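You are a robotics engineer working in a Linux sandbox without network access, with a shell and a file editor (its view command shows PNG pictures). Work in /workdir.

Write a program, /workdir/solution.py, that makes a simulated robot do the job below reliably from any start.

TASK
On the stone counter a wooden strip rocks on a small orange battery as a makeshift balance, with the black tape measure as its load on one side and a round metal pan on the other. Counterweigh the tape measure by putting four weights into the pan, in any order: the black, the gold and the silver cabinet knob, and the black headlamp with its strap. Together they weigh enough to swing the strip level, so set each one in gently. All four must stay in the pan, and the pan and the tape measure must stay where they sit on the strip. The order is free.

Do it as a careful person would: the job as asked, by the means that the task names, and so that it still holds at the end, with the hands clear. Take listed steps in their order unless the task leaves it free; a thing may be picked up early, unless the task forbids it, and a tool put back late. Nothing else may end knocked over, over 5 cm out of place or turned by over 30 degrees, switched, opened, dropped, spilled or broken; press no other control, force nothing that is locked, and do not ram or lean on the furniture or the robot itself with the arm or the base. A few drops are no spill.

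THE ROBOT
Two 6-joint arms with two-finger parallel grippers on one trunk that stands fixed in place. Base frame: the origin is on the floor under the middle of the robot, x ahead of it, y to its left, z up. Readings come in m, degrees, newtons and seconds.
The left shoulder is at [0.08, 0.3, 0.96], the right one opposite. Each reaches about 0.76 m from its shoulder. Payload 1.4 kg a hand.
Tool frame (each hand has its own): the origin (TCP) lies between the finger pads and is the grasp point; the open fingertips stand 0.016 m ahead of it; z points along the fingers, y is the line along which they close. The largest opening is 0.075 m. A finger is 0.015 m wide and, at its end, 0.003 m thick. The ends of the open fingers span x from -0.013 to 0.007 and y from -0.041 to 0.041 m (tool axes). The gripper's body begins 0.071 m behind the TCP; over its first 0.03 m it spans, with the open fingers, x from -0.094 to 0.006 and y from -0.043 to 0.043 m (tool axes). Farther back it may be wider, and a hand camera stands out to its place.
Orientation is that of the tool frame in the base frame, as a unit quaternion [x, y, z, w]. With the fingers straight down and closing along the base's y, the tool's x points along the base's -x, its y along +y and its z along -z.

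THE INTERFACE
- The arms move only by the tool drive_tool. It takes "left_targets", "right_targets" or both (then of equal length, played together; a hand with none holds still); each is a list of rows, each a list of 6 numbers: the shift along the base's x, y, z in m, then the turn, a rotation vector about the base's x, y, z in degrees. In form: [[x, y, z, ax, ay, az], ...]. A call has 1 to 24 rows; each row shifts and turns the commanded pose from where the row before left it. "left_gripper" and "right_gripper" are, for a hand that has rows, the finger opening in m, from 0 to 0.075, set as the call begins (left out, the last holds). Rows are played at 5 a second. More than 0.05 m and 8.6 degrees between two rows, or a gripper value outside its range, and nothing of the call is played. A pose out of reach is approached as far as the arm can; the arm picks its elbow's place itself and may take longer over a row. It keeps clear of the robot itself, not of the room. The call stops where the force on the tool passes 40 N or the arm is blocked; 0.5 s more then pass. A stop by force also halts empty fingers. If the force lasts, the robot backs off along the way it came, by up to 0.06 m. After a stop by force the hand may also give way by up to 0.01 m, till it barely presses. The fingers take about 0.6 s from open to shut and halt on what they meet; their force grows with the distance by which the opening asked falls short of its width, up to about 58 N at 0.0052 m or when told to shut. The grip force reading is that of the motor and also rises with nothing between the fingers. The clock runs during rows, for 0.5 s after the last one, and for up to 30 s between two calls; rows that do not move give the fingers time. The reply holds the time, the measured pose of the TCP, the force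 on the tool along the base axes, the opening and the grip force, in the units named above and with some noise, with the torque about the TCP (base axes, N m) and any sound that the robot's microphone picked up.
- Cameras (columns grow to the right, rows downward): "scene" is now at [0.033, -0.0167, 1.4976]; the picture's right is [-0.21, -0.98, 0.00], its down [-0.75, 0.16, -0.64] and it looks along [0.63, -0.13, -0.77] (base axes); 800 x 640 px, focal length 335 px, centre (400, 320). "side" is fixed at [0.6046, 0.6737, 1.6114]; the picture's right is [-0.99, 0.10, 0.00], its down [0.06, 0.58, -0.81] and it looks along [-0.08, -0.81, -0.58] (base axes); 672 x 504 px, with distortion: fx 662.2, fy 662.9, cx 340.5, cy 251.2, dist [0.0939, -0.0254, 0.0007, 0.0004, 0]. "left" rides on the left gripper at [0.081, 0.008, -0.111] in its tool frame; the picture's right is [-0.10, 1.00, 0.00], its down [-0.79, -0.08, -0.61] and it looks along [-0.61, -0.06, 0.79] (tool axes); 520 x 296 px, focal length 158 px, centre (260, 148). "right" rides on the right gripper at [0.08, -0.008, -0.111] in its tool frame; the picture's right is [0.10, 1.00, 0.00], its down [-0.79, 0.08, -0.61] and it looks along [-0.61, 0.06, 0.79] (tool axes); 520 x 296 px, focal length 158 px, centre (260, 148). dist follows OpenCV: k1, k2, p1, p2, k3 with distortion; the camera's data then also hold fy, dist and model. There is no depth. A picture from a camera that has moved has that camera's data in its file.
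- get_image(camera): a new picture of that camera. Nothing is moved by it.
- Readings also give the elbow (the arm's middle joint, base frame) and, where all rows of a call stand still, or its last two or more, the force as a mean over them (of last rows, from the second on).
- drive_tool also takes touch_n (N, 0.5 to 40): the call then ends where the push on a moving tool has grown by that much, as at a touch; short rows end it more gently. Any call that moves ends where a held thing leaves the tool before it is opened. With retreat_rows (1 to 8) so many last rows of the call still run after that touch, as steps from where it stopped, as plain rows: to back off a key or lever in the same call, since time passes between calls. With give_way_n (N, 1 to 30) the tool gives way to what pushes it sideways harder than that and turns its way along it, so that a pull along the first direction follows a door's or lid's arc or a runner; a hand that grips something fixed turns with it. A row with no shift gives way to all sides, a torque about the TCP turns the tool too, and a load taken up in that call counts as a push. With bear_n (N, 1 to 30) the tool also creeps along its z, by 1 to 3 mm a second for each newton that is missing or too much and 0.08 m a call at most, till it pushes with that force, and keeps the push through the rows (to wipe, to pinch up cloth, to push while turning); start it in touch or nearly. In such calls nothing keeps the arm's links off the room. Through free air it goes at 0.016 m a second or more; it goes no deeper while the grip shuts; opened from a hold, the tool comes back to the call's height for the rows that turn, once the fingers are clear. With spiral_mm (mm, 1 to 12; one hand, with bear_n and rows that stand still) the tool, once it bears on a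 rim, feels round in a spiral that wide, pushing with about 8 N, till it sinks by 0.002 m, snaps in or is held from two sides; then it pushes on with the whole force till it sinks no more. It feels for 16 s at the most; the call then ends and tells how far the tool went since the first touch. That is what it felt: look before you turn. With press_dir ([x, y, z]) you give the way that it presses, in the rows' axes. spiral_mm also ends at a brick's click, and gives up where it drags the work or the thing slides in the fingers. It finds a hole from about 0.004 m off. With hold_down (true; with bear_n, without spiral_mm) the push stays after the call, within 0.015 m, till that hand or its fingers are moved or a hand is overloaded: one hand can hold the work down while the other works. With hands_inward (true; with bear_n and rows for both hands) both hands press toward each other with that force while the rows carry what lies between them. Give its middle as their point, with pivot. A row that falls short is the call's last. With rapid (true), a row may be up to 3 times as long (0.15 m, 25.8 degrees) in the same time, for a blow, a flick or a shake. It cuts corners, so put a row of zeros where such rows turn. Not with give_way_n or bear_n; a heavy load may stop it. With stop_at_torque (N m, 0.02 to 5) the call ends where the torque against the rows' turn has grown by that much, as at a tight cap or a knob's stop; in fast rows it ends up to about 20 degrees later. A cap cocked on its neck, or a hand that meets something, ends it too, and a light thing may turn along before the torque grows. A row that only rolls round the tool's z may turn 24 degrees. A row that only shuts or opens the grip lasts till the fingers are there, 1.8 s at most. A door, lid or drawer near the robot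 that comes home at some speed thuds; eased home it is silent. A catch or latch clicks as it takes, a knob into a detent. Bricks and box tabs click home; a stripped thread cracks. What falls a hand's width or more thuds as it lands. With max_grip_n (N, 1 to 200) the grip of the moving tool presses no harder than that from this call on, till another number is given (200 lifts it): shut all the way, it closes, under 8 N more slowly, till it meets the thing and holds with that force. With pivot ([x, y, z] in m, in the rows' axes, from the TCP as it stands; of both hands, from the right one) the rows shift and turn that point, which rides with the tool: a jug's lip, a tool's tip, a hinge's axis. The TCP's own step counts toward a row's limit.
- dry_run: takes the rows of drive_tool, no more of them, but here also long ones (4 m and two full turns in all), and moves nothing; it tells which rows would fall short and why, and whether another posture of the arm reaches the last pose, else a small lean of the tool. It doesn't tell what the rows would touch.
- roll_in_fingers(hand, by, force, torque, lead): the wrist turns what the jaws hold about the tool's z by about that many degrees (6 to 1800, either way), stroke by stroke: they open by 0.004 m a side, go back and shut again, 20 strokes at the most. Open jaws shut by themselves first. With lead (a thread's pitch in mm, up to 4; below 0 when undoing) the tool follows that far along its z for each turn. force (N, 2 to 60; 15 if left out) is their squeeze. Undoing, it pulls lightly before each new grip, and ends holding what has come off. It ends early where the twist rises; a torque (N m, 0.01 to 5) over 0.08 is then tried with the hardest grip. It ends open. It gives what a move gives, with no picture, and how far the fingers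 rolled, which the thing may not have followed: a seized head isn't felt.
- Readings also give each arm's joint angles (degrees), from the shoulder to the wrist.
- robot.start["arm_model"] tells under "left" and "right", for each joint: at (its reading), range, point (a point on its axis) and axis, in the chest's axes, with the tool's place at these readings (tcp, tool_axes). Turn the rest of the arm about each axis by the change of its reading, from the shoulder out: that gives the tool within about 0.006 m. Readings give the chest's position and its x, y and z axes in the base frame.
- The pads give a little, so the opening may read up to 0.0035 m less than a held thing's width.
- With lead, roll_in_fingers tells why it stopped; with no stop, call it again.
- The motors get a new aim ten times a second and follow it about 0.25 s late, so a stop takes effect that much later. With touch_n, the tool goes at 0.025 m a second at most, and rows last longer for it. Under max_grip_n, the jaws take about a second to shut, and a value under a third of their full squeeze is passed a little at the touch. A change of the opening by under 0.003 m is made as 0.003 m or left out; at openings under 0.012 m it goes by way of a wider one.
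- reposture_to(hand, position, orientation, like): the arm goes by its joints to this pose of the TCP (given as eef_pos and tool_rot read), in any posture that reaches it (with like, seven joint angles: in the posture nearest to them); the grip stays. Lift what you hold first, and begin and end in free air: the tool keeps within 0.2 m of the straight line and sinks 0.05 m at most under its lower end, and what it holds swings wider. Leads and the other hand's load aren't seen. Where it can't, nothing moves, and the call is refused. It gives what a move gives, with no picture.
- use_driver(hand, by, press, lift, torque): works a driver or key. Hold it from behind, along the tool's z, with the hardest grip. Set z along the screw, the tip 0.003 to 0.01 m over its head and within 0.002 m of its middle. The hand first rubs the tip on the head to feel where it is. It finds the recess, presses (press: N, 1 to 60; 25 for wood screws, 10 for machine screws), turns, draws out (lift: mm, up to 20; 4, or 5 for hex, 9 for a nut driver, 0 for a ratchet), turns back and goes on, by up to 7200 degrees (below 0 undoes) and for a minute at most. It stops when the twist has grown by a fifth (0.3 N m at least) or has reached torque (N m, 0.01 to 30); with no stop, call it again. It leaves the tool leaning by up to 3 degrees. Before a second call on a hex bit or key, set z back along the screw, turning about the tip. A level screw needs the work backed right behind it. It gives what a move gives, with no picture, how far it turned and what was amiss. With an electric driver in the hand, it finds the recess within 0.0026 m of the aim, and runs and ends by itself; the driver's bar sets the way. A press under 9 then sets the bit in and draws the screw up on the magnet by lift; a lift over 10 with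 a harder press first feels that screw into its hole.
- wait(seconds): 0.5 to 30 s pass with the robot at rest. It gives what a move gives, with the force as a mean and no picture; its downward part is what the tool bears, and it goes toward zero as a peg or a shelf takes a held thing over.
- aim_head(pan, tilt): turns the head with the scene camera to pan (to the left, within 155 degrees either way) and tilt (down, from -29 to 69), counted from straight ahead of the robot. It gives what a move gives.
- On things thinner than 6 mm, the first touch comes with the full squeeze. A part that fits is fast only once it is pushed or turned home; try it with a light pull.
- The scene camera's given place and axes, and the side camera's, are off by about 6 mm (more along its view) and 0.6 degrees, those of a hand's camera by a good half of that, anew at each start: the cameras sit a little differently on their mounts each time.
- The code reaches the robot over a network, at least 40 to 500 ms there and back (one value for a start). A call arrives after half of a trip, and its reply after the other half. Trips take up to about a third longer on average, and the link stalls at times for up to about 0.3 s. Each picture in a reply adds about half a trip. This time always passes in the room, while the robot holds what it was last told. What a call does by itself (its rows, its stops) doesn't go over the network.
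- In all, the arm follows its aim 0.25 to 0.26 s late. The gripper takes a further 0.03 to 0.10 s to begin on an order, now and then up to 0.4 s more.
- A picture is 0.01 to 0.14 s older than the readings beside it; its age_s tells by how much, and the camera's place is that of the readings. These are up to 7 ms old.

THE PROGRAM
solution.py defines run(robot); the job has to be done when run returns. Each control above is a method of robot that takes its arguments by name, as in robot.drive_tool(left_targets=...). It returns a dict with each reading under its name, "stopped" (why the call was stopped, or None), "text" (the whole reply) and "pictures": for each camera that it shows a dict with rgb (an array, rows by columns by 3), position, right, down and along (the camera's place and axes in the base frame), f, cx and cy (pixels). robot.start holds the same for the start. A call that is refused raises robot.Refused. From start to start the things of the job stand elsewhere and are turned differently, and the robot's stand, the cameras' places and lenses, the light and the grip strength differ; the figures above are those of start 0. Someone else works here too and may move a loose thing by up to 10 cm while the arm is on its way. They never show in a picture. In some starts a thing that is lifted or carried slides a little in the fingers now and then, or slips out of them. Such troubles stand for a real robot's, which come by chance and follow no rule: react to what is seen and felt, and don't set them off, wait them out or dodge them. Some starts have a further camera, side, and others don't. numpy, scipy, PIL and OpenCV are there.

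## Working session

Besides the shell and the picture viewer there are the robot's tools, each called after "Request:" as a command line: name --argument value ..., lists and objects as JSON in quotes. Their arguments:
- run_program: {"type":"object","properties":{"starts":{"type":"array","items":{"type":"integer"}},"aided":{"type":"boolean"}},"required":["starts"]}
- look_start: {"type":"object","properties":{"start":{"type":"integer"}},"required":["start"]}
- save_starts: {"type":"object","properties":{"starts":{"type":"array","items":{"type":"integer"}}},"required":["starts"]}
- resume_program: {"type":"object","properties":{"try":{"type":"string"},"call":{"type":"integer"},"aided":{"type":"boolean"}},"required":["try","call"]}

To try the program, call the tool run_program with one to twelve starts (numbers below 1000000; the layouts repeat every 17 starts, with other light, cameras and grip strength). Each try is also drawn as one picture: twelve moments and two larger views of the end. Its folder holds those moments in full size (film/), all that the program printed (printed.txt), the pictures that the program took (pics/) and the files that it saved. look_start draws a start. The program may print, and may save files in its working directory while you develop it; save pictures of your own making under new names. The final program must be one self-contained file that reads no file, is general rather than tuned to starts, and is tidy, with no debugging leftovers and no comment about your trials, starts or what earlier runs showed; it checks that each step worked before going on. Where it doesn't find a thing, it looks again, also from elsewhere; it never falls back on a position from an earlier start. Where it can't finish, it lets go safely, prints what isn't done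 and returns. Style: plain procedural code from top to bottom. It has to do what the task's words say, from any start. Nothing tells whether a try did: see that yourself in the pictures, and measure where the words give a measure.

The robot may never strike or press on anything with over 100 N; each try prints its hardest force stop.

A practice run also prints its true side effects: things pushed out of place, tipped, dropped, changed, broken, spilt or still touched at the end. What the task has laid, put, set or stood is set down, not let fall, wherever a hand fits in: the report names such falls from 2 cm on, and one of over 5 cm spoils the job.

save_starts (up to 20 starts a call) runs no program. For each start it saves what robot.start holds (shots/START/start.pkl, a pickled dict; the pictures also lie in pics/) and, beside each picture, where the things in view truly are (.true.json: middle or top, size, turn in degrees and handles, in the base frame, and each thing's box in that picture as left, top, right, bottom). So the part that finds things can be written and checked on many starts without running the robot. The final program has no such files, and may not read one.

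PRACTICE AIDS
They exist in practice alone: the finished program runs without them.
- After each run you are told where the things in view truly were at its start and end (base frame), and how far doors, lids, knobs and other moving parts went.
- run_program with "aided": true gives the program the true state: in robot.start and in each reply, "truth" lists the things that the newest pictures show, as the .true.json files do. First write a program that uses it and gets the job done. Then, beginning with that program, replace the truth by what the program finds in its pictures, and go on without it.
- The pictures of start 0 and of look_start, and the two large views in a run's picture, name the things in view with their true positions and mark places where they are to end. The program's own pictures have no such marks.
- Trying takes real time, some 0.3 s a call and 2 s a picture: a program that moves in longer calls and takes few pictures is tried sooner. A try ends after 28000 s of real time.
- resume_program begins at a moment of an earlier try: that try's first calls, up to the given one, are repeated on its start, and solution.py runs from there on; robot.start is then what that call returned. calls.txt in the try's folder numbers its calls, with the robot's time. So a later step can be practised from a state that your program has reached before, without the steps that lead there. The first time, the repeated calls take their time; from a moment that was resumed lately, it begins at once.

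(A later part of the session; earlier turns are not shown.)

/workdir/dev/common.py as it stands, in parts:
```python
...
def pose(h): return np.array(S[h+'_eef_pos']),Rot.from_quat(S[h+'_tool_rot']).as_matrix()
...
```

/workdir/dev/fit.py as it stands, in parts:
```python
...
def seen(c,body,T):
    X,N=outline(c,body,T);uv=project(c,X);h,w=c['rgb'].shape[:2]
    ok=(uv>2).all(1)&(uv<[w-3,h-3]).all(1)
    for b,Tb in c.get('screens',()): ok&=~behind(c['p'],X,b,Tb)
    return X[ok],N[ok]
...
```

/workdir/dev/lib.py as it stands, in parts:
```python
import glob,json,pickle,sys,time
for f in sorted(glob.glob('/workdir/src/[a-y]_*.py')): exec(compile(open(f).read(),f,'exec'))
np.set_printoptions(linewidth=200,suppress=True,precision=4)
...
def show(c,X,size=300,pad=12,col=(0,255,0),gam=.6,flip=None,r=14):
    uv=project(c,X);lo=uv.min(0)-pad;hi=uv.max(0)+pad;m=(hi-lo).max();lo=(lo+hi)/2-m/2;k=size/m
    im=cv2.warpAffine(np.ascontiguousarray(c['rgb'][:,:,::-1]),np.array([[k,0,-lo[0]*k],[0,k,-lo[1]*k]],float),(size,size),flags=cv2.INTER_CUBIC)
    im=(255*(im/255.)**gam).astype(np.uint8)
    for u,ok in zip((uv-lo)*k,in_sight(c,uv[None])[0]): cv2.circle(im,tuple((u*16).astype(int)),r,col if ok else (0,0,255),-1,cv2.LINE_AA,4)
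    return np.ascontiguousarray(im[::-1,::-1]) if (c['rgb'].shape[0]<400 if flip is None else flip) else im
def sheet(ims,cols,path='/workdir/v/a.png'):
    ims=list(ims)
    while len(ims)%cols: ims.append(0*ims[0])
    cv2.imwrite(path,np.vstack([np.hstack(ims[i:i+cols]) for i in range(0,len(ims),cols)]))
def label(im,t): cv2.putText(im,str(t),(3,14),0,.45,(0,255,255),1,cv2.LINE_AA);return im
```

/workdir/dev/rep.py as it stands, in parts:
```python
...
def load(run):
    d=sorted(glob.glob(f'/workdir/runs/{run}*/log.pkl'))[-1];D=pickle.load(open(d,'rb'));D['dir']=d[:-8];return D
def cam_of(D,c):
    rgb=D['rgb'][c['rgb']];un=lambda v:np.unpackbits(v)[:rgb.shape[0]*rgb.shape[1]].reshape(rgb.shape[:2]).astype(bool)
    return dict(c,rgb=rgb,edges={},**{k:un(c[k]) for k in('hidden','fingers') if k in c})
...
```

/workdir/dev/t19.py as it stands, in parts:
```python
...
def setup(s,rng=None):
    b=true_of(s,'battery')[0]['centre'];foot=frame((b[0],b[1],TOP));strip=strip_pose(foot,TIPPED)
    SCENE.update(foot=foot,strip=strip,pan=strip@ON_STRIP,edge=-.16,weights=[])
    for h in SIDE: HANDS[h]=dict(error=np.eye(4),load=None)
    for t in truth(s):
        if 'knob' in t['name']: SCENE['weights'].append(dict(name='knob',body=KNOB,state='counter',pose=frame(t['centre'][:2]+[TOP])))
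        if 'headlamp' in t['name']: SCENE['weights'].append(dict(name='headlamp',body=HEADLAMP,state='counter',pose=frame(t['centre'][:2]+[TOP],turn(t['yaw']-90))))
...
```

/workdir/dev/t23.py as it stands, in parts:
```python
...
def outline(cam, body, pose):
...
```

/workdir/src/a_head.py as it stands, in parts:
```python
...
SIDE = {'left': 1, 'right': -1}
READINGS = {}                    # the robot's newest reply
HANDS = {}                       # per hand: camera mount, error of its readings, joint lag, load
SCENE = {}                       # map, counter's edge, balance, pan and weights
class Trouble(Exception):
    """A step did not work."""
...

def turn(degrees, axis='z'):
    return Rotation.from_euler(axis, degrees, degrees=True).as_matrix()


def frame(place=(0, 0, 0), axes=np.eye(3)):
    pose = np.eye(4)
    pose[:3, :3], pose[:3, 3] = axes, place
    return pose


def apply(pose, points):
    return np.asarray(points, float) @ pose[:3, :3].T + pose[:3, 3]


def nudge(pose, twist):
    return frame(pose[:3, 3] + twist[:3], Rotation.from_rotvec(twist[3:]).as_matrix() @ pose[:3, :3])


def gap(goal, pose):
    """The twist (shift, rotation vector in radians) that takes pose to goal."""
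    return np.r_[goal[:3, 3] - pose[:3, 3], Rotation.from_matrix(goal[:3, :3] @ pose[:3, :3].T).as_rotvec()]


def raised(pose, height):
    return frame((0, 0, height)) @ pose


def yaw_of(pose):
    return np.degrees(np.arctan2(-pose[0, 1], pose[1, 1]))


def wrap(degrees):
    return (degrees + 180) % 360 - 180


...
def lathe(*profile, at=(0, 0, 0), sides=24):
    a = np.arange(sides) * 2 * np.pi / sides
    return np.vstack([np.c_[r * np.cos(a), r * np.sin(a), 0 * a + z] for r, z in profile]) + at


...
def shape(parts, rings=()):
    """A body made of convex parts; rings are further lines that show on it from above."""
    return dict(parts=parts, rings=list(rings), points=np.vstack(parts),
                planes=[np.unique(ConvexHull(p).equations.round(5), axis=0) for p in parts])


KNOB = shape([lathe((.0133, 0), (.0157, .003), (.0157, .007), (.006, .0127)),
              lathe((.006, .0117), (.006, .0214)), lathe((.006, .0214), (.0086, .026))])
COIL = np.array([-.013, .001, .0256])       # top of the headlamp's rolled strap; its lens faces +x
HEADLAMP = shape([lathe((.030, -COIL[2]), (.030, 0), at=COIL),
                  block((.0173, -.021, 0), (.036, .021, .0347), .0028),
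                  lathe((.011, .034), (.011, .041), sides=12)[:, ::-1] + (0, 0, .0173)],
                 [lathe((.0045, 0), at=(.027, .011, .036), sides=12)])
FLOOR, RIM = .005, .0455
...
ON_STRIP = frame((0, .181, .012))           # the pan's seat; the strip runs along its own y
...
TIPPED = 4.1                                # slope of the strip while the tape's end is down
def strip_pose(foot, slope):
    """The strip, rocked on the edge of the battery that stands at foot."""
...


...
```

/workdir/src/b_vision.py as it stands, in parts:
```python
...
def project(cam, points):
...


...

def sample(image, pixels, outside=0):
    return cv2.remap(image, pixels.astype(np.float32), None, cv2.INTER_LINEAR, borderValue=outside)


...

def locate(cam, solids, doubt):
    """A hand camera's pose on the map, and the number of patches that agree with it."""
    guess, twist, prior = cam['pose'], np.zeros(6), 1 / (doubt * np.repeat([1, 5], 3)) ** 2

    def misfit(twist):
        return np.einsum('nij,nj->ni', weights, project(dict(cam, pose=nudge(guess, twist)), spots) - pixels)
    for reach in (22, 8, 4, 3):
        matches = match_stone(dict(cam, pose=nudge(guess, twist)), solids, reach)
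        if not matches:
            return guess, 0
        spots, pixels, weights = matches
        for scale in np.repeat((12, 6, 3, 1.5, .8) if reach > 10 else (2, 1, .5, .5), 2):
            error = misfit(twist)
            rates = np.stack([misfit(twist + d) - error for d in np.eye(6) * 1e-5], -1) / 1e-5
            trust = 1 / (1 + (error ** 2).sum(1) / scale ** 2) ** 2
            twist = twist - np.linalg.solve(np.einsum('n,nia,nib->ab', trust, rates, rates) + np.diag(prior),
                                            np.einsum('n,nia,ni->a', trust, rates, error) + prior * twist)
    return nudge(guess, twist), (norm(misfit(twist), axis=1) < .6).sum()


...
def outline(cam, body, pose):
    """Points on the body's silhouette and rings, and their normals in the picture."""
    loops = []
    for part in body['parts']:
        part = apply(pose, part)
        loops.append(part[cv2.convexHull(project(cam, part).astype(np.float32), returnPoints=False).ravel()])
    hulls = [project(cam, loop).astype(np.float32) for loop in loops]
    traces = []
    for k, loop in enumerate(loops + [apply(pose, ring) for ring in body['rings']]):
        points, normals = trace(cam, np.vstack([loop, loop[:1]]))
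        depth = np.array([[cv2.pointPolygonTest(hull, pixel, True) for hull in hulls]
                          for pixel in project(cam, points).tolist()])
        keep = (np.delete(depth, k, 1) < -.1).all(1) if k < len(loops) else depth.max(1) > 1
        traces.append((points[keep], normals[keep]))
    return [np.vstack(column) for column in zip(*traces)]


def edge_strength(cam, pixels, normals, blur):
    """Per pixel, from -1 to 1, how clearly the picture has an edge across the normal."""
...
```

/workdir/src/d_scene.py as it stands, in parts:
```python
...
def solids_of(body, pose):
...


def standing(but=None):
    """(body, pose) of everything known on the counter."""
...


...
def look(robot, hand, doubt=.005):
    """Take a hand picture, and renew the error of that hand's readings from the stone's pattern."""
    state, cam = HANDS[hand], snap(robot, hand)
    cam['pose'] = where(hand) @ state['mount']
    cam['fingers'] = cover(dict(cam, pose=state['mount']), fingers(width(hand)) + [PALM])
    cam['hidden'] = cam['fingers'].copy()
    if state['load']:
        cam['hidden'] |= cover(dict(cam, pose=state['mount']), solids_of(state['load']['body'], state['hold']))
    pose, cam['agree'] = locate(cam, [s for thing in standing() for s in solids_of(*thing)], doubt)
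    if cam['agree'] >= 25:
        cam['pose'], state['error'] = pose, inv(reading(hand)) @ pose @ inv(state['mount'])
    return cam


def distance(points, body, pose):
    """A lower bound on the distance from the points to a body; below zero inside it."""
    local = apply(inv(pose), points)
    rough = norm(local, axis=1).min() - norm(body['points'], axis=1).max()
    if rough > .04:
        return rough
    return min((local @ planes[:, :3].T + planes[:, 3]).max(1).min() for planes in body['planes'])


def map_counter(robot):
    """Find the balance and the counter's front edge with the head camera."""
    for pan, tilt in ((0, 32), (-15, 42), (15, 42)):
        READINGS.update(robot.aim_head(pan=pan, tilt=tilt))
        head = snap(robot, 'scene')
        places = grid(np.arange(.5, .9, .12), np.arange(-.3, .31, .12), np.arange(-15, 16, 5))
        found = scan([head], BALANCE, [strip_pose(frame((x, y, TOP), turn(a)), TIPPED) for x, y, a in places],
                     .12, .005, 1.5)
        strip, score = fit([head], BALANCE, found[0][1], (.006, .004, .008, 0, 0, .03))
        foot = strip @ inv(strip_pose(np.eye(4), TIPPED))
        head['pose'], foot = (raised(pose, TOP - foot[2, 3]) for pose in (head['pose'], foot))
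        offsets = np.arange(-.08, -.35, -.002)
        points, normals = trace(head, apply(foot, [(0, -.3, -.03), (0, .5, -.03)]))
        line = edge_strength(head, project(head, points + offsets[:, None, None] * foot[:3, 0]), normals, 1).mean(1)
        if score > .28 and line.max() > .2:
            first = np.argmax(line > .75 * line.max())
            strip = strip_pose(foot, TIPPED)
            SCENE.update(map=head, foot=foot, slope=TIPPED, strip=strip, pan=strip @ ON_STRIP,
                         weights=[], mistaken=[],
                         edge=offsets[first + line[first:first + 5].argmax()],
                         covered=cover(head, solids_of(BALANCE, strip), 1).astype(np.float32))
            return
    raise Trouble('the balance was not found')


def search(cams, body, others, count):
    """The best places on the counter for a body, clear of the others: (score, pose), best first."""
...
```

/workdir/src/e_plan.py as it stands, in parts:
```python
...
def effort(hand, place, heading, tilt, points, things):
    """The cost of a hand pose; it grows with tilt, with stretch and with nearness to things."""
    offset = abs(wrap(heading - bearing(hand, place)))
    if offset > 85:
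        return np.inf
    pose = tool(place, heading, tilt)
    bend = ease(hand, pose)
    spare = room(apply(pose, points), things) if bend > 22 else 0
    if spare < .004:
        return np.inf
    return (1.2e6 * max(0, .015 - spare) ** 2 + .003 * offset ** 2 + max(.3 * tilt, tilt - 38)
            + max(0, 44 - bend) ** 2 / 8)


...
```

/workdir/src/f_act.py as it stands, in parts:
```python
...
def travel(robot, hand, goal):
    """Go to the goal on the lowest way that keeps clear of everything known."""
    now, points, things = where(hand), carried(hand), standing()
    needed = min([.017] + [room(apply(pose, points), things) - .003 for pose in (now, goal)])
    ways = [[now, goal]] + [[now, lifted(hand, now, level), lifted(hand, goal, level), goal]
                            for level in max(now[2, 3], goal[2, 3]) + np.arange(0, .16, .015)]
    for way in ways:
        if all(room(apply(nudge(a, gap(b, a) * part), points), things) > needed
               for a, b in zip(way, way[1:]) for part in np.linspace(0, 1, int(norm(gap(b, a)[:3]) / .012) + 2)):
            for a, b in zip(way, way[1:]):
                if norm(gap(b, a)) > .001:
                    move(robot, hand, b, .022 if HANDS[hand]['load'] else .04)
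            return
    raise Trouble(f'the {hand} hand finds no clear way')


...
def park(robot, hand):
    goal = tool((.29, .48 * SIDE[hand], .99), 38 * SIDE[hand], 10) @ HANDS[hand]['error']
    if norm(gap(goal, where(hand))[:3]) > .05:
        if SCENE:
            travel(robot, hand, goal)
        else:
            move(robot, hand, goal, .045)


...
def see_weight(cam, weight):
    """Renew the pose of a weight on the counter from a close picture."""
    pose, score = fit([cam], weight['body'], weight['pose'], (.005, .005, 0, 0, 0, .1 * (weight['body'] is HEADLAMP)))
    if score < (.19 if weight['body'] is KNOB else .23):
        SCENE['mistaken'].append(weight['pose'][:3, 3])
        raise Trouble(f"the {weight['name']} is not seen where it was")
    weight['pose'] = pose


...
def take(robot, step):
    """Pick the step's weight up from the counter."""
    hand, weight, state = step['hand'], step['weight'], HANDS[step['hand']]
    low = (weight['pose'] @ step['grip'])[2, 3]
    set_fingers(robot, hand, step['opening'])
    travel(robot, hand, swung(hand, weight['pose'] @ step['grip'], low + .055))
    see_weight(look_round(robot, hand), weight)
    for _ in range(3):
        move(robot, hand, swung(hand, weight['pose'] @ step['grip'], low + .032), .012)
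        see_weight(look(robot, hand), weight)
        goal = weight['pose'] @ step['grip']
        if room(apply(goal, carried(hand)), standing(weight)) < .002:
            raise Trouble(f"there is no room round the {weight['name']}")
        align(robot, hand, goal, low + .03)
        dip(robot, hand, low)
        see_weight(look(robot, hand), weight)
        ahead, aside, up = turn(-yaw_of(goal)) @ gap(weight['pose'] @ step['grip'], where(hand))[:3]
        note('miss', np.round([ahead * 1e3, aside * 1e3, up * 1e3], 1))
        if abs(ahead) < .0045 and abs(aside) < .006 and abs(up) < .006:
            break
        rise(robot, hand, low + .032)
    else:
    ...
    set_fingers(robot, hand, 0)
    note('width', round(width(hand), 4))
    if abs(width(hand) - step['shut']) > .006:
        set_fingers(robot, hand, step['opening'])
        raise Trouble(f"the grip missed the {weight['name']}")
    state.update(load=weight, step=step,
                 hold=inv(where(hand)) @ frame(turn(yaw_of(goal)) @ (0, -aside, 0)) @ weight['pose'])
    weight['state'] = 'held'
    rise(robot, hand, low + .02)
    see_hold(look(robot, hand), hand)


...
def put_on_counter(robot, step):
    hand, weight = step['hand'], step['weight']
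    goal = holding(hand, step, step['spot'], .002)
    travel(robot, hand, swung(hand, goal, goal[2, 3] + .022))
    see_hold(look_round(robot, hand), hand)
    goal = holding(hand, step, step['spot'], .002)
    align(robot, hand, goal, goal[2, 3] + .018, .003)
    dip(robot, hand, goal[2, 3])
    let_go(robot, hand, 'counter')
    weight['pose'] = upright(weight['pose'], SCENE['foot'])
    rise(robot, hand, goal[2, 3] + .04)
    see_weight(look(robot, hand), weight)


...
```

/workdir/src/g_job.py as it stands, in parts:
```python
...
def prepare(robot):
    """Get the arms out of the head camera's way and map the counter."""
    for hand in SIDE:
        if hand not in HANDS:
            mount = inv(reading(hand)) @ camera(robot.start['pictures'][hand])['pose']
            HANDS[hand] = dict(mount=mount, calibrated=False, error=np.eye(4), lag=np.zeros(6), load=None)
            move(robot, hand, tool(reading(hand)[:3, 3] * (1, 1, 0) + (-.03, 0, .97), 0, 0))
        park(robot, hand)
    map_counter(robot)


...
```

View /workdir/v/a.png

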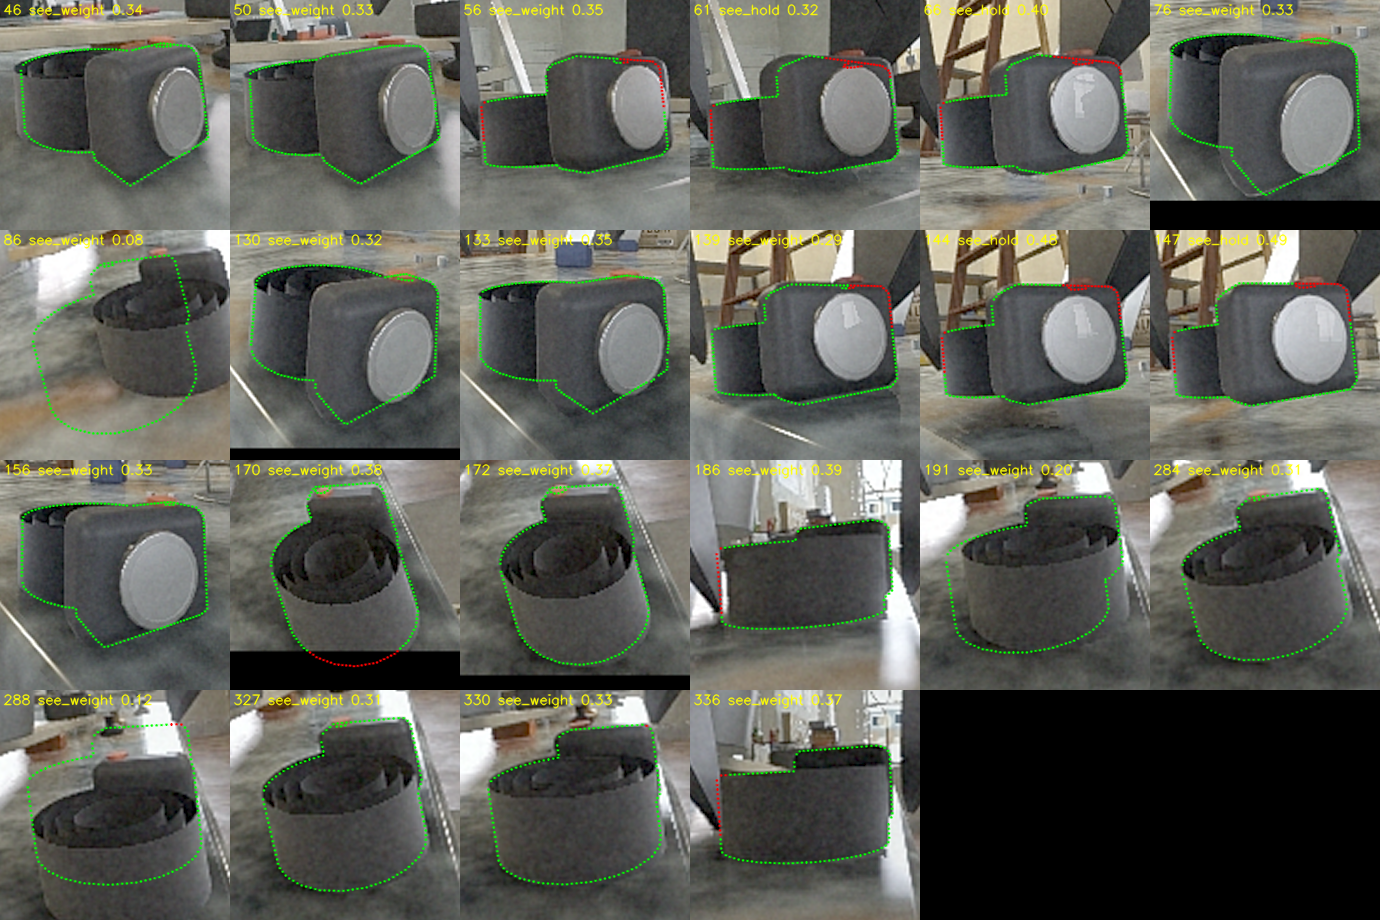

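```bash
cd /workdir; cat > src/c_arm.py <<'E'
# ---------------------------------------------------------------- arms

PLAY = np.radians([.12, .75, .38, .35, .14, .15])   # how far each joint trails its command

# A hand strays from its readings by offsets of the map, of the tool and of the six joints.
OFFSET_DOUBT = np.repeat([.012, .012, .003, .01, .02, .02], 3)
OFFSET_DRIFT = np.repeat([.001, .002, .0005, .002, .001, .001], 3)


def tool(place, heading, tilt):
    """A hand pose: the fingers close level and lean from straight down toward the heading."""
    return frame(place, turn(heading) @ turn(180 - tilt, 'y'))


def tilt_of(pose):
    return np.degrees(np.arccos(-pose[2, 2]))


def bearing(hand, place):
    """The heading from the arm's first axis to a place."""
    return np.degrees(np.arctan2(place[1] - .3 * SIDE[hand], place[0] - .06))


def reading(hand):
    return frame(READINGS[hand + '_eef_pos'], Rotation.from_quat(READINGS[hand + '_tool_rot']).as_matrix())


def width(hand):
    return READINGS[hand + '_gripper_width']


def joints(hand, pose):
    """For a pose as read: the six joint angles in radians, and the tool's twist per joint."""
    x, _, z, place = pose[:3].T
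    base, up, wrist = np.array([.06, .3 * SIDE[hand], .96]), np.array([0, 0, 1]), place - .044 * x - .1662 * z
    yaw = np.arctan2(wrist[1] - base[1], wrist[0] - base[0])
    out, across, _ = turn(np.degrees(yaw)).T
    pitch = np.arctan2(-z[2], z @ out)
    normal = np.sin(pitch) * out + np.cos(pitch) * up
    shoulder, upper, lower = base + .02 * out, .264, .2522
    arm = wrist - .074 * (np.cos(pitch) * out - np.sin(pitch) * up) - shoulder
    bend = np.arccos(np.clip((arm @ arm - upper ** 2 - lower ** 2) / (2 * upper * lower), -1, 1))
    lift = np.arctan2(arm[2], arm @ out) + np.arctan2(lower * np.sin(bend), upper + lower * np.cos(bend))
    elbow = shoulder + upper * (np.cos(lift) * out + np.sin(lift) * up)
    angles = yaw, -lift, bend, pitch + lift - bend, np.arcsin(z @ across), np.arctan2(pose[:3, 1] @ normal, -x @ normal)
    axes = np.array([up, across, across, across, normal, z])
    levers = place - np.array([base, shoulder, elbow, shoulder + arm, wrist, wrist])
    return np.array(angles), np.hstack([np.cross(axes, levers), axes]).T


def stray(hand, pose):
    """The tool's twist per offset, at a pose as read."""
    rates = np.hstack([np.eye(6), np.zeros((6, 6)), joints(hand, pose)[1]])
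    rates[:3, 3:6] = np.cross(pose[:3, 3] - (.6, 0, .95), np.eye(3))
    rates[:3, 6:9] = rates[3:, 9:12] = pose[:3, :3]
    return rates


def on_map(hand, pose):
    return nudge(pose, stray(hand, pose) @ HANDS[hand]['offsets'])


def as_read(hand, pose):
    rough = nudge(pose, -stray(hand, pose) @ HANDS[hand]['offsets'])
    return nudge(pose, -stray(hand, rough) @ HANDS[hand]['offsets'])


def where(hand):
    return on_map(hand, reading(hand))


def learn_offsets(hand, seen):
    """One Kalman step on a hand's offsets, from its pose as seen."""
    state, now = HANDS[hand], reading(hand)
    way, rates = gap(now, state['last_seen']), stray(hand, now)
    cov = state['cov'] + np.diag(OFFSET_DRIFT ** 2) * (.3 + norm(way[:3]) / .2 + norm(way[3:]))
    gain = cov @ rates.T @ inv(rates @ cov @ rates.T + np.diag(np.repeat([.0004, .0012], 3) ** 2))
    state.update(offsets=state['offsets'] + gain @ (gap(seen, now) - rates @ state['offsets']),
                 cov=cov - gain @ rates @ cov, last_seen=now)


def ease(hand, pose):
    """How far the arm is from full stretch and from the wrist's limits at a pose, in degrees of elbow bend."""
    _, _, bend, pitch, yaw, roll = np.degrees(joints(hand, as_read(hand, pose))[0])
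    return min(bend, 2 * (102 - pitch), 2 * (80 + pitch), 2 * (80 - abs(yaw)), 2 * (116 - abs(roll)))


def drive(robot, hand, rows, **options):
    state = HANDS[hand]
    for first in range(0, len(rows), 24):
        READINGS.update(robot.drive_tool(**{hand + '_targets': rows[first:first + 24]}, **options))
        if READINGS['stopped']:
            state['lag'] = np.zeros(6)
            raise Trouble(f"the {hand} hand was stopped: {READINGS['stopped']}")
        if state['load'] and width(hand) < state['step']['shut'] - .008:
            raise Trouble(f"the {state['load']['name']} slipped out")


def move(robot, hand, goal, pace=.03):
    """One straight move that also takes up the play of the joints that reverse."""
    state, now, goal = HANDS[hand], reading(hand), as_read(hand, goal)
    end, twists = joints(hand, goal)
    way = end - joints(hand, now)[0]
    slack = np.clip(PLAY * np.sign(way) - state['lag'], -10 * abs(way), 10 * abs(way))
    aim = gap(nudge(goal, twists @ slack), now) * np.repeat([1, 180 / np.pi], 3)
    count = int(max(norm(aim[:3]) / pace, norm(aim[3:]) / 6)) + 1
    drive(robot, hand, [(aim / count).tolist()] * count)
    moved = joints(hand, reading(hand))[0] - end + way
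    state['lag'] = np.where(abs(moved) > .35 * PLAY, np.sign(moved) * PLAY,
                            np.clip(state['lag'] + way + slack - moved, -PLAY, PLAY))


def swung(hand, pose, height):
    """The pose that the shoulder joint alone makes of a pose, to bring the hand to that height."""
    read = as_read(hand, pose)
    shoulder = frame((.06, .3 * SIDE[hand], .96), turn(np.degrees(joints(hand, read)[0][0]))) @ frame((.02, 0, 0))
    out, _, up = apply(inv(shoulder), read[:3, 3])
    angle = np.arctan2(up, out) - np.arcsin(min(1, (up + height - pose[2, 3]) / np.hypot(out, up)))
    return on_map(hand, shoulder @ frame(axes=turn(np.degrees(angle), 'y')) @ inv(shoulder) @ read)


def lifted(hand, pose, height):
    """The pose at another height: straight above where the arm can make that, else swung up."""
    above = raised(pose, height - pose[2, 3])
    return above if ease(hand, above) > 35 else swung(hand, pose, height)


def align(robot, hand, goal, height, within=.0012):
    """Bring the hand to where a dip of the shoulder from about that height ends at the goal."""
    for _ in range(9):
        now = where(hand)
        miss = gap(goal, swung(hand, now, goal[2, 3]))
        if norm(miss[:2]) < within and norm(miss[3:]) < .03:
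            return
        move(robot, hand, swung(hand, goal, np.clip(now[2, 3], height - .003, height + .003)), .01)
    if norm(gap(goal, swung(hand, where(hand), goal[2, 3]))[:2]) > .004:
        raise Trouble(f'the {hand} hand does not settle')


def dip(robot, hand, height):
    """Lower the hand by the shoulder alone, so that no joint reverses, till it arrives or rests."""
    stalls, before = 0, np.inf
    for _ in range(10):
        rest = where(hand)[2, 3] - height
        stalls = stalls + 1 if before - rest < .0006 else 0
        if rest < .0012 or (stalls and rest < .0035) or (stalls > 1 and rest < .007):
            return
        if stalls > 1:
            break
        move(robot, hand, swung(hand, where(hand), height + max(0, .45 * rest - .002)), .008)
        before = rest
    raise Trouble(f'the {hand} hand does not come down')


def rise(robot, hand, height):
    for _ in range(5):
        if where(hand)[2, 3] > height - .007:
            return
        move(robot, hand, swung(hand, where(hand), height), .012)
    raise Trouble(f'the {hand} hand does not come up')


def set_fingers(robot, hand, opening):
    drive(robot, hand, [[0.0] * 6] * 3, **{hand + '_gripper': float(np.clip(opening, 0, .075))}, max_grip_n=25)


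E
python3 - <<'E'
import re
def sub(p,a,b,n=1):
    s=open('/workdir/src/'+p).read();assert a in s,(p,a);open('/workdir/src/'+p,'w').write(s.replace(a,b))
sub('a_head.py','''def turn(degrees, axis='z'):
    return Rotation.from_euler(axis, degrees, degrees=True).as_matrix()
''','''def rotation(vector):
    return cv2.Rodrigues(np.asarray(vector, float))[0]


def turn(degrees, axis='z'):
    return rotation(np.radians(degrees) * np.eye(3)['xyz'.index(axis)])
''')
sub('a_head.py',"Rotation.from_rotvec(twist[3:]).as_matrix() @","rotation(twist[3:]) @")
sub('a_head.py','''lathe((.006, .0117), (.006, .0214)), lathe((.006, .0214), (.0086, .026))])''','''lathe((.006, .0117), (.006, .0214)), lathe((.006, .0214), (.0086, .026))],
             [lathe((.0157, .0062)), lathe((.0138, .0085)), lathe((.0086, .026))])''')
sub('a_head.py','''[lathe((.0045, 0), at=(.027, .011, .036), sides=12)])''','''[lathe((.0045, 0), at=(.027, .011, .036), sides=12), lathe((.030, 0), at=COIL),
                  lathe((.0115, .041))[:, ::-1] + (0, 0, .0173)])''')
sub('a_head.py',"rings are further lines that show on it from above.","rings are further lines that show on its surface.")
sub('b_vision.py','''        keep = (np.delete(depth, k, 1) < -.1).all(1) if k < len(loops) else depth.max(1) > 1
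''','''        if k < len(loops):
            keep = (np.delete(depth, k, 1) < -.1).all(1)
        else:
            nearer = apply(inv(pose), points + .02 * (cam['pose'][:3, 3] - points))
            keep = (depth.max(1) > 1) & (outside(nearer, body) > 0)
''')
sub('a_head.py','''KNOB = shape(''','''def outside(points, body):
    """Per point in the body's frame, a lower bound on its distance from the body; below zero inside."""
    return np.min([(points @ planes[:, :3].T + planes[:, 3]).max(1) for planes in body['planes']], 0)


def distance(points, body, pose):
    local = apply(inv(pose), points)
    rough = norm(local, axis=1).min() - norm(body['points'], axis=1).max()
    return rough if rough > .04 else outside(local, body).min()


KNOB = shape(''')
s=open('/workdir/src/d_scene.py').read();a=s.index('def distance(');b=s.index('def map_counter');open('/workdir/src/d_scene.py','w').write(s[:a]+s[b:])
sub('b_vision.py',"def sample(image, pixels, outside=0):\n    return cv2.remap(image, pixels.astype(np.float32), None, cv2.INTER_LINEAR, borderValue=outside)","def sample(image, pixels, beyond=0):\n    return cv2.remap(image, pixels.astype(np.float32), None, cv2.INTER_LINEAR, borderValue=beyond)")
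sub('b_vision.py',"def locate(cam, solids, doubt):","def locate(cam, solids, doubt, first_reach):")
sub('b_vision.py',"for reach in (22, 8, 4, 3):","for reach in (first_reach, 8, 4, 3):")
sub('d_scene.py','''    pose, cam['agree'] = locate(cam, [s for thing in standing() for s in solids_of(*thing)], doubt)
    if cam['agree'] >= 25:
        cam['pose'], state['error'] = pose, inv(reading(hand)) @ pose @ inv(state['mount'])
    return cam
''','''    for reach in (22, 45) if doubt > .005 else (22,):
        pose, cam['agree'] = locate(cam, [s for thing in standing() for s in solids_of(*thing)], doubt, reach)
        if cam['agree'] >= 45:
            learn_offsets(hand, pose @ inv(state['mount']))
            return dict(cam, pose=where(hand) @ state['mount'], located=True)
    return dict(cam, located=False)
''')
sub('d_scene.py',"renew the error of that hand's readings from","renew that hand's offsets from")
sub('f_act.py',"if cam['agree'] >= 25:","if cam['located']:")
sub('f_act.py',"goal = tool((.29, .48 * SIDE[hand], .99), 38 * SIDE[hand], 10) @ HANDS[hand]['error']","goal = on_map(hand, tool((.29, .48 * SIDE[hand], .99), 38 * SIDE[hand], 10))")
sub('f_act.py','''            for a, b in zip(way, way[1:]):
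                if norm(gap(b, a)) > .001:
                    move(robot, hand, b, .022 if HANDS[hand]['load'] else .04)
            return
''','''            for pose in way[1:]:
                for slip in (.004, .014):
                    if norm(gap(pose, where(hand))[:3]) > slip or norm(gap(pose, where(hand))[3:]) > .07:
                        move(robot, hand, pose, .022 if HANDS[hand]['load'] else .04)
                if norm(gap(pose, where(hand))[:3]) > .02:
                    raise Trouble(f'the {hand} hand does not get there')
            return
''')
sub('f_act.py','''    """Renew the pose of a weight on the counter from a close picture."""
''','''    """Renew the pose of a weight on the counter from a close picture, if the camera knows its place."""
    if not cam['located']:
        return
''')
sub('f_act.py',"low + .032","low + .036")
sub('f_act.py',"align(robot, hand, goal, low + .03)","align(robot, hand, goal, low + .034, .0015)")
sub('f_act.py',"rise(robot, hand, low + .02)","rise(robot, hand, low + .022)")
sub('f_act.py',"travel(robot, hand, swung(hand, goal, goal[2, 3] + .022))","travel(robot, hand, swung(hand, goal, goal[2, 3] + .026))")
sub('g_job.py',"HANDS[hand] = dict(mount=mount, calibrated=False, error=np.eye(4), lag=np.zeros(6), load=None)","HANDS[hand] = dict(mount=mount, calibrated=False, offsets=np.zeros(18), cov=np.diag(OFFSET_DOUBT ** 2),\n                               last_seen=reading(hand), lag=np.zeros(6), load=None)")
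sub('e_plan.py',"max(0, 44 - bend) ** 2 / 8","max(0, 48 - bend) ** 2 / 8")
sub('e_plan.py',"if bend > 22 else 0","if bend > 24 else 0")
E
sed -i "s/HANDS\[h\]=dict(error=np.eye(4),load=None)/HANDS[h]=dict(offsets=np.zeros(18),load=None)/" dev/t19.py
cat > dev/t26.py <<'E'
exec(open('/workdir/dev/lib.py').read())
HANDS['left']=dict(offsets=np.random.default_rng(0).normal(0,1,18)*OFFSET_DOUBT)
for P in (tool((.55,.2,.95),40,45),tool((.6,0,.95),-60,50)):
    q,J=joints('left',P);R=np.array([joints('left',nudge(P,d))[0]-q for d in np.eye(6)*1e-6]).T/1e-6
    print(np.degrees(q),abs(R@J-np.eye(6)).max(),gap(on_map('left',as_read('left',P)),P)*1e3, swung('left',P,1.0)[2,3])
    print(stray('left',P)[:3,3:6]@[0,0,1],np.cross([0,0,1],P[:3,3]-(.6,0,.95)))
t=time.time()
for i in range(1000): ease('left',P)
print(time.time()-t)
import pickle;print([(j['range']) for j in pickle.load(open('/workdir/shots/0/start.pkl','rb'))['arm_model']['left']['joints']] if 0 else str(pickle.load(open('/workdir/shots/0/start.pkl','rb'))['arm_model']['left'])[:900])
E
python3 dev/t26.py;  (python3 dev/t19.py 0 1 2 3 4 5 6 7 8 > /tmp/a.txt &  python3 dev/t19.py 9 10 11 12 13 14 15 16 >/tmp/b.txt; wait; cat /tmp/a.txt /tmp/b.txt | sed 's/| Lk.*//')
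```

```text
[-20.1537 -56.2419  59.5616  60.2219  37.8299 -50.9426] 8.732365941233056e-06 [ 0.0114  0.0661 -0.0216 -0.0204  0.0572  0.0129] 1.0004897509949031
[-0.2  -0.05  0.  ] [-0.2  -0.05  0.  ]
[-23.5948 -36.0569  29.5559  52.6949 -27.0418  25.3606] 7.34917993125972e-05 [ 0.0557  0.0492 -0.0225  0.0144  0.0308  0.016 ] 1.0003860173295636
[0. 0. 0.] [0. 0. 0.]
0.841597318649292
{'at': [-0.26, 26.69, 0.0, 93.19, 60.21, 89.52, -0.32], 'range': [[-148.0, 173.0], [-88.0, 118.0], [0.0, 0.0], [2.0, 175.0], [-88.0, 88.0], [2.0, 178.0], [-118.0, 118.0]], 'point': [[0.06, 0.3, -0.0409], [0.08, 0.3001, 0.0], [0.08, 0.3001, 0.0], [0.1986, 0.3006, 0.2359], [0.4409, 0.3017, 0.1659], [0.4803, 0.3019, 0.0918], [0.4407, 0.3014, 0.0566]], 'axis': [[0.0, 0.0, -1.0], [-0.0045, 1.0, 0.0], [0.0, 0.0, 0.0], [-0.0045, 1.0, 0.0], [-0.0045, 1.0, 0.0], [1.0, 0.0045, -0.0014], [0.0013, 0.0084, 1.0]], 'slides': [False, False, False, False, False, False, False], 'tcp': [0.3966, 0.3003, -0.0744], 'tool_axes': [[-1.0, 0.0012, 0.0013], [0.0012, 1.0, -0.0084], [-0.0013, -0.0084, -1.0]]}
0 11s Lh h22 t67 r24 b53 
1 34s Lh h-30 t45 r14 b62>y0.26 h60 yaw-90 | Lh h-60 t40 r14 b50>y0.32 h20 yaw-10 | Lh h-10 t55 r22 b85 
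2 15s Lh h-57 t35 r14 b50>y0.13 h-7 yaw-37 | Lh h-37 t53 r20 b76 
3 17s Rh h71 t45 r14 b53>y0.02 h-9 yaw11 | Lh h11 t47 r21 b57 
4 19s Rh h0 t50 r15 b46>y0.06 h80 yaw-100 | Lh h-100 t47 r15 b40 
5 23s Lh h-20 t45 r14 b72>y0.26 h60 yaw-90 | Lh h-60 t40 r14 b50>y0.32 h20 yaw-10 | Lh h-10 t55 r22 b85 
6 18s Lh h-55 t50 r10 b53>y0.06 h-5 yaw-35 | Lh h-35 t55 r22 b75 
7 20s Lh h-30 t40 r13 b52>y0.21 h50 yaw-100 | Lh h-70 t45 r14 b48>y0.32 h20 yaw-10 | Lh h-10 t55 r22 b85 
8 11s Lh h-8 t55 r12 b62 
9 35s Rh h45 t50 r13 b55>y0.01 h65 yaw-85 | Lh h-55 t45 r14 b50>y0.01 h-5 yaw-35 | Lh h-35 t57 r23 b71 
10 15s Lh h-73 t53 r13 b64 
11 32s Rh h23 t50 r15 b57>y0.01 h63 yaw-87 | Lh h-57 t45 r14 b49>y0.01 h-7 yaw-37 | Lh h-37 t57 r23 b71 
12 23s Lh h-23 t55 r15 b45>y0.26 h57 yaw-93 | Lh h-63 t50 r13 b43>y0.27 h17 yaw-13 | Lh h-13 t67 r16 b85 
13 25s Lh h-32 t45 r14 b55>y0.26 h58 yaw-92 | Lh h-62 t40 r14 b48>y0.26 h8 yaw-22 | Lh h-22 t57 r23 b86 
14 12s Lh h-84 t47 r11 b58 
15 22s Lh h-34 t45 r14 b49>y0.26 h56 yaw-94 | Lh h-64 t40 r14 b46>y0.32 h16 yaw-14 | Lh h-14 t55 r22 b84 
16 29s Rh h54 t50 r13 b40>y-0.04 h64 yaw-86 | Lh h-56 t55 r14 b46>y-0.04 h-6 yaw-36 | Lh h-36 t67 r16 b58 | Rk h10 t50 r20 b54>y-0.08 h20 
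```

```bash
cd /workdir; sed -i 's/2 \* (80 + pitch)/2 * (74 + pitch)/' src/c_arm.py; cat > dev/t27.py <<'E'
exec(open('/workdir/dev/rep.py').read().split("if __name__")[0])
def surveys(pattern):
    for d in sorted(glob.glob(f'/workdir/runs/{pattern}/log.pkl')):
        D=pickle.load(open(d,'rb'));looks=[];last=-1;n=0;T={}
        for e in D['log']:
            if e[0]=='truth':
                T[e[2]]=e[3]
            if e[0]=='look': looks.append(e)
            if e[0]=='fit' and e[2]=='see_pan' and len(e[3])==2 and e[1]!=last:
                last=e[1];n+=1
                if looks[-1][3]['agree']>45 and n<4:
                    things={(t['name'],*t['centre']):t for k in T for t in T[k]}.values()
                    yield d.split('/')[-2],e[1],D,[cam_of(D,c) for c in (e[3][0],looks[-2][3],looks[-1][3])],list(things)
if __name__=='__main__':
  for run,t,D,cams,T in surveys(sys.argv[1]):
    foot=D['scene']['foot'];strip=strip_pose(foot,TIPPED);SCENE.update(foot=foot,edge=D['scene']['edge'],strip=strip,pan=strip@ON_STRIP,weights=[],mistaken=[])
    tape=[x for x in T if 'tape' in x['name']][0]['centre'];off=apply(foot,(0,-.16,0))[:2]-tape[:2];txt=f'{run} {t:.0f}';t0=time.time()
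    for name,body,n in (('headlamp',HEADLAMP,2),('knob',KNOB,5)):
        tr=[x for x in T if name in x['name'] and .92<x['centre'][2]<.95];txt+=f' |{len(tr)}'
        for i,(s,p) in enumerate(search(cams,body,standing(),n)):
            d,x=min([(norm(p[:2,3]-off-x['centre'][:2]),x) for x in tr]+[(1,None)],key=lambda a:a[0])
            ok=d<.015;txt+=f" {s:.2f}"+(f"({d*1e3:.0f}"+(f",{wrap(yaw_of(p)-x['yaw']+90):.0f}" if body is HEADLAMP else '')+')' if ok else 'x')
            if body is HEADLAMP and i==0 and s>.22: SCENE['weights'].append(dict(body=body,pose=p,state='counter'))
    print(txt,f'{time.time()-t0:.0f}s')
E
(python3 dev/t27.py "013_start1*" > /tmp/a.txt &  python3 dev/t27.py "013_start2*" >/tmp/b.txt; wait; cat /tmp/a.txt /tmp/b.txt)
```

```text
013_start17 31 |1 0.32(8,-1) |3 0.36(2) 0.32(1) 0.26(2) 0.17x 0.17x 14s
013_start18 28 |1 0.31(4,1) 0.17x |3 0.40(2) 0.37(3) 0.36(2) 0.20x 0.15x 11s
013_start18 121 |1 0.27(3,1) 0.14x |3 0.38(3) 0.38(2) 0.37(2) 0.18x 0.16x 12s
013_start18 234 |0 0.15x 0.15x |3 0.40(2) 0.40(2) 0.35(3) 0.17x 0.16x 12s
013_start19 28 |1 0.34(7,-1) |3 0.34(2) 0.33(2) 0.17x 0.17(2) 0.17x 12s
013_start21 27 |1 0.38(5,1) 0.23x |3 0.39(1) 0.36(1) 0.29(1) 0.16x 0.16x 14s
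013_start21 285 |0 0.13x 0.13x |1 0.19x 0.17(7) 0.16x 0.16x 0.16x 14s
013_start21 356 |0 0.15x 0.14x |1 0.32(1) 0.19x 0.16x 0.16x 0.16x 13s
013_start22 25 |1 0.34(3,-1) |3 0.33(1) 0.30(2) 0.23(2) 0.19x 0.15x 10s
013_start22 301 |0 0.13x 0.12x |1 0.20(3) 0.15x 0.15x 0.14x 0.14x 10s
013_start22 326 |0 0.13x 0.13x |1 0.20(2) 0.16x 0.16x 0.15x 0.15x 11s
013_start29 28 |1 0.33(4,-0) 0.14x |3 0.37(0) 0.37(0) 0.30(1) 0.16x 0.16x 10s
013_start29 110 |1 0.34(3,1) |3 0.37(0) 0.36(1) 0.31(1) 0.15x 0.15x 9s
013_start29 215 |1 0.36(3,2) |3 0.37(1) 0.36(1) 0.31(1) 0.17x 0.16x 11s
```

```bash
cd /workdir; cat > dev/t28.py <<'E'
exec(open('/workdir/dev/t27.py').read().split("if __name__")[0])
ims=[]
for run,t,D,cams,T in surveys('013_start[12][129]'):
    if (run[-2:],round(t)) not in (('19',28),('21',285),('22',301),('22',25)): continue
    foot=D['scene']['foot'];strip=strip_pose(foot,TIPPED);SCENE.update(foot=foot,edge=D['scene']['edge'],strip=strip,pan=strip@ON_STRIP,weights=[],mistaken=[])
    for s,p in search(cams,HEADLAMP,standing(),1):
        if s>.22: SCENE['weights'].append(dict(body=HEADLAMP,pose=p,state='counter'))
    F=[f for f in search(cams,KNOB,standing(),5) if f[0]<.25][:2]
    for s,p in F:
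        for c in cams:
            o=outline(c,KNOB,p);sc=edge_strength(c,project(c,o[0])[None],o[1],.5).mean()
            ims.append(label(show(c,o[0][::2],220,r=9,gam=.8,pad=8),f'{run[-2:]} {s:.2f} {sc:.2f} '+v((inv(foot)@p)[:2,3],2)))
sheet(ims,6)
E
python3 dev/t28.py
```

```text
Traceback (most recent call last):
  File "/workdir/dev/t28.py", line 1, in <module>
    exec(open('/workdir/dev/t27.py').read().split("if __name__")[0])
    ~~~~^^^^^^^^^^^^^^^^^^^^^^^^^^^^^^^^^^^^^^^^^^^^^^^^^^^^^^^^^^^^
  File "<string>", line 1
    exec(open('/workdir/dev/rep.py').read().split("
                                                  ^
SyntaxError: unterminated string literal (detected at line 1)
```

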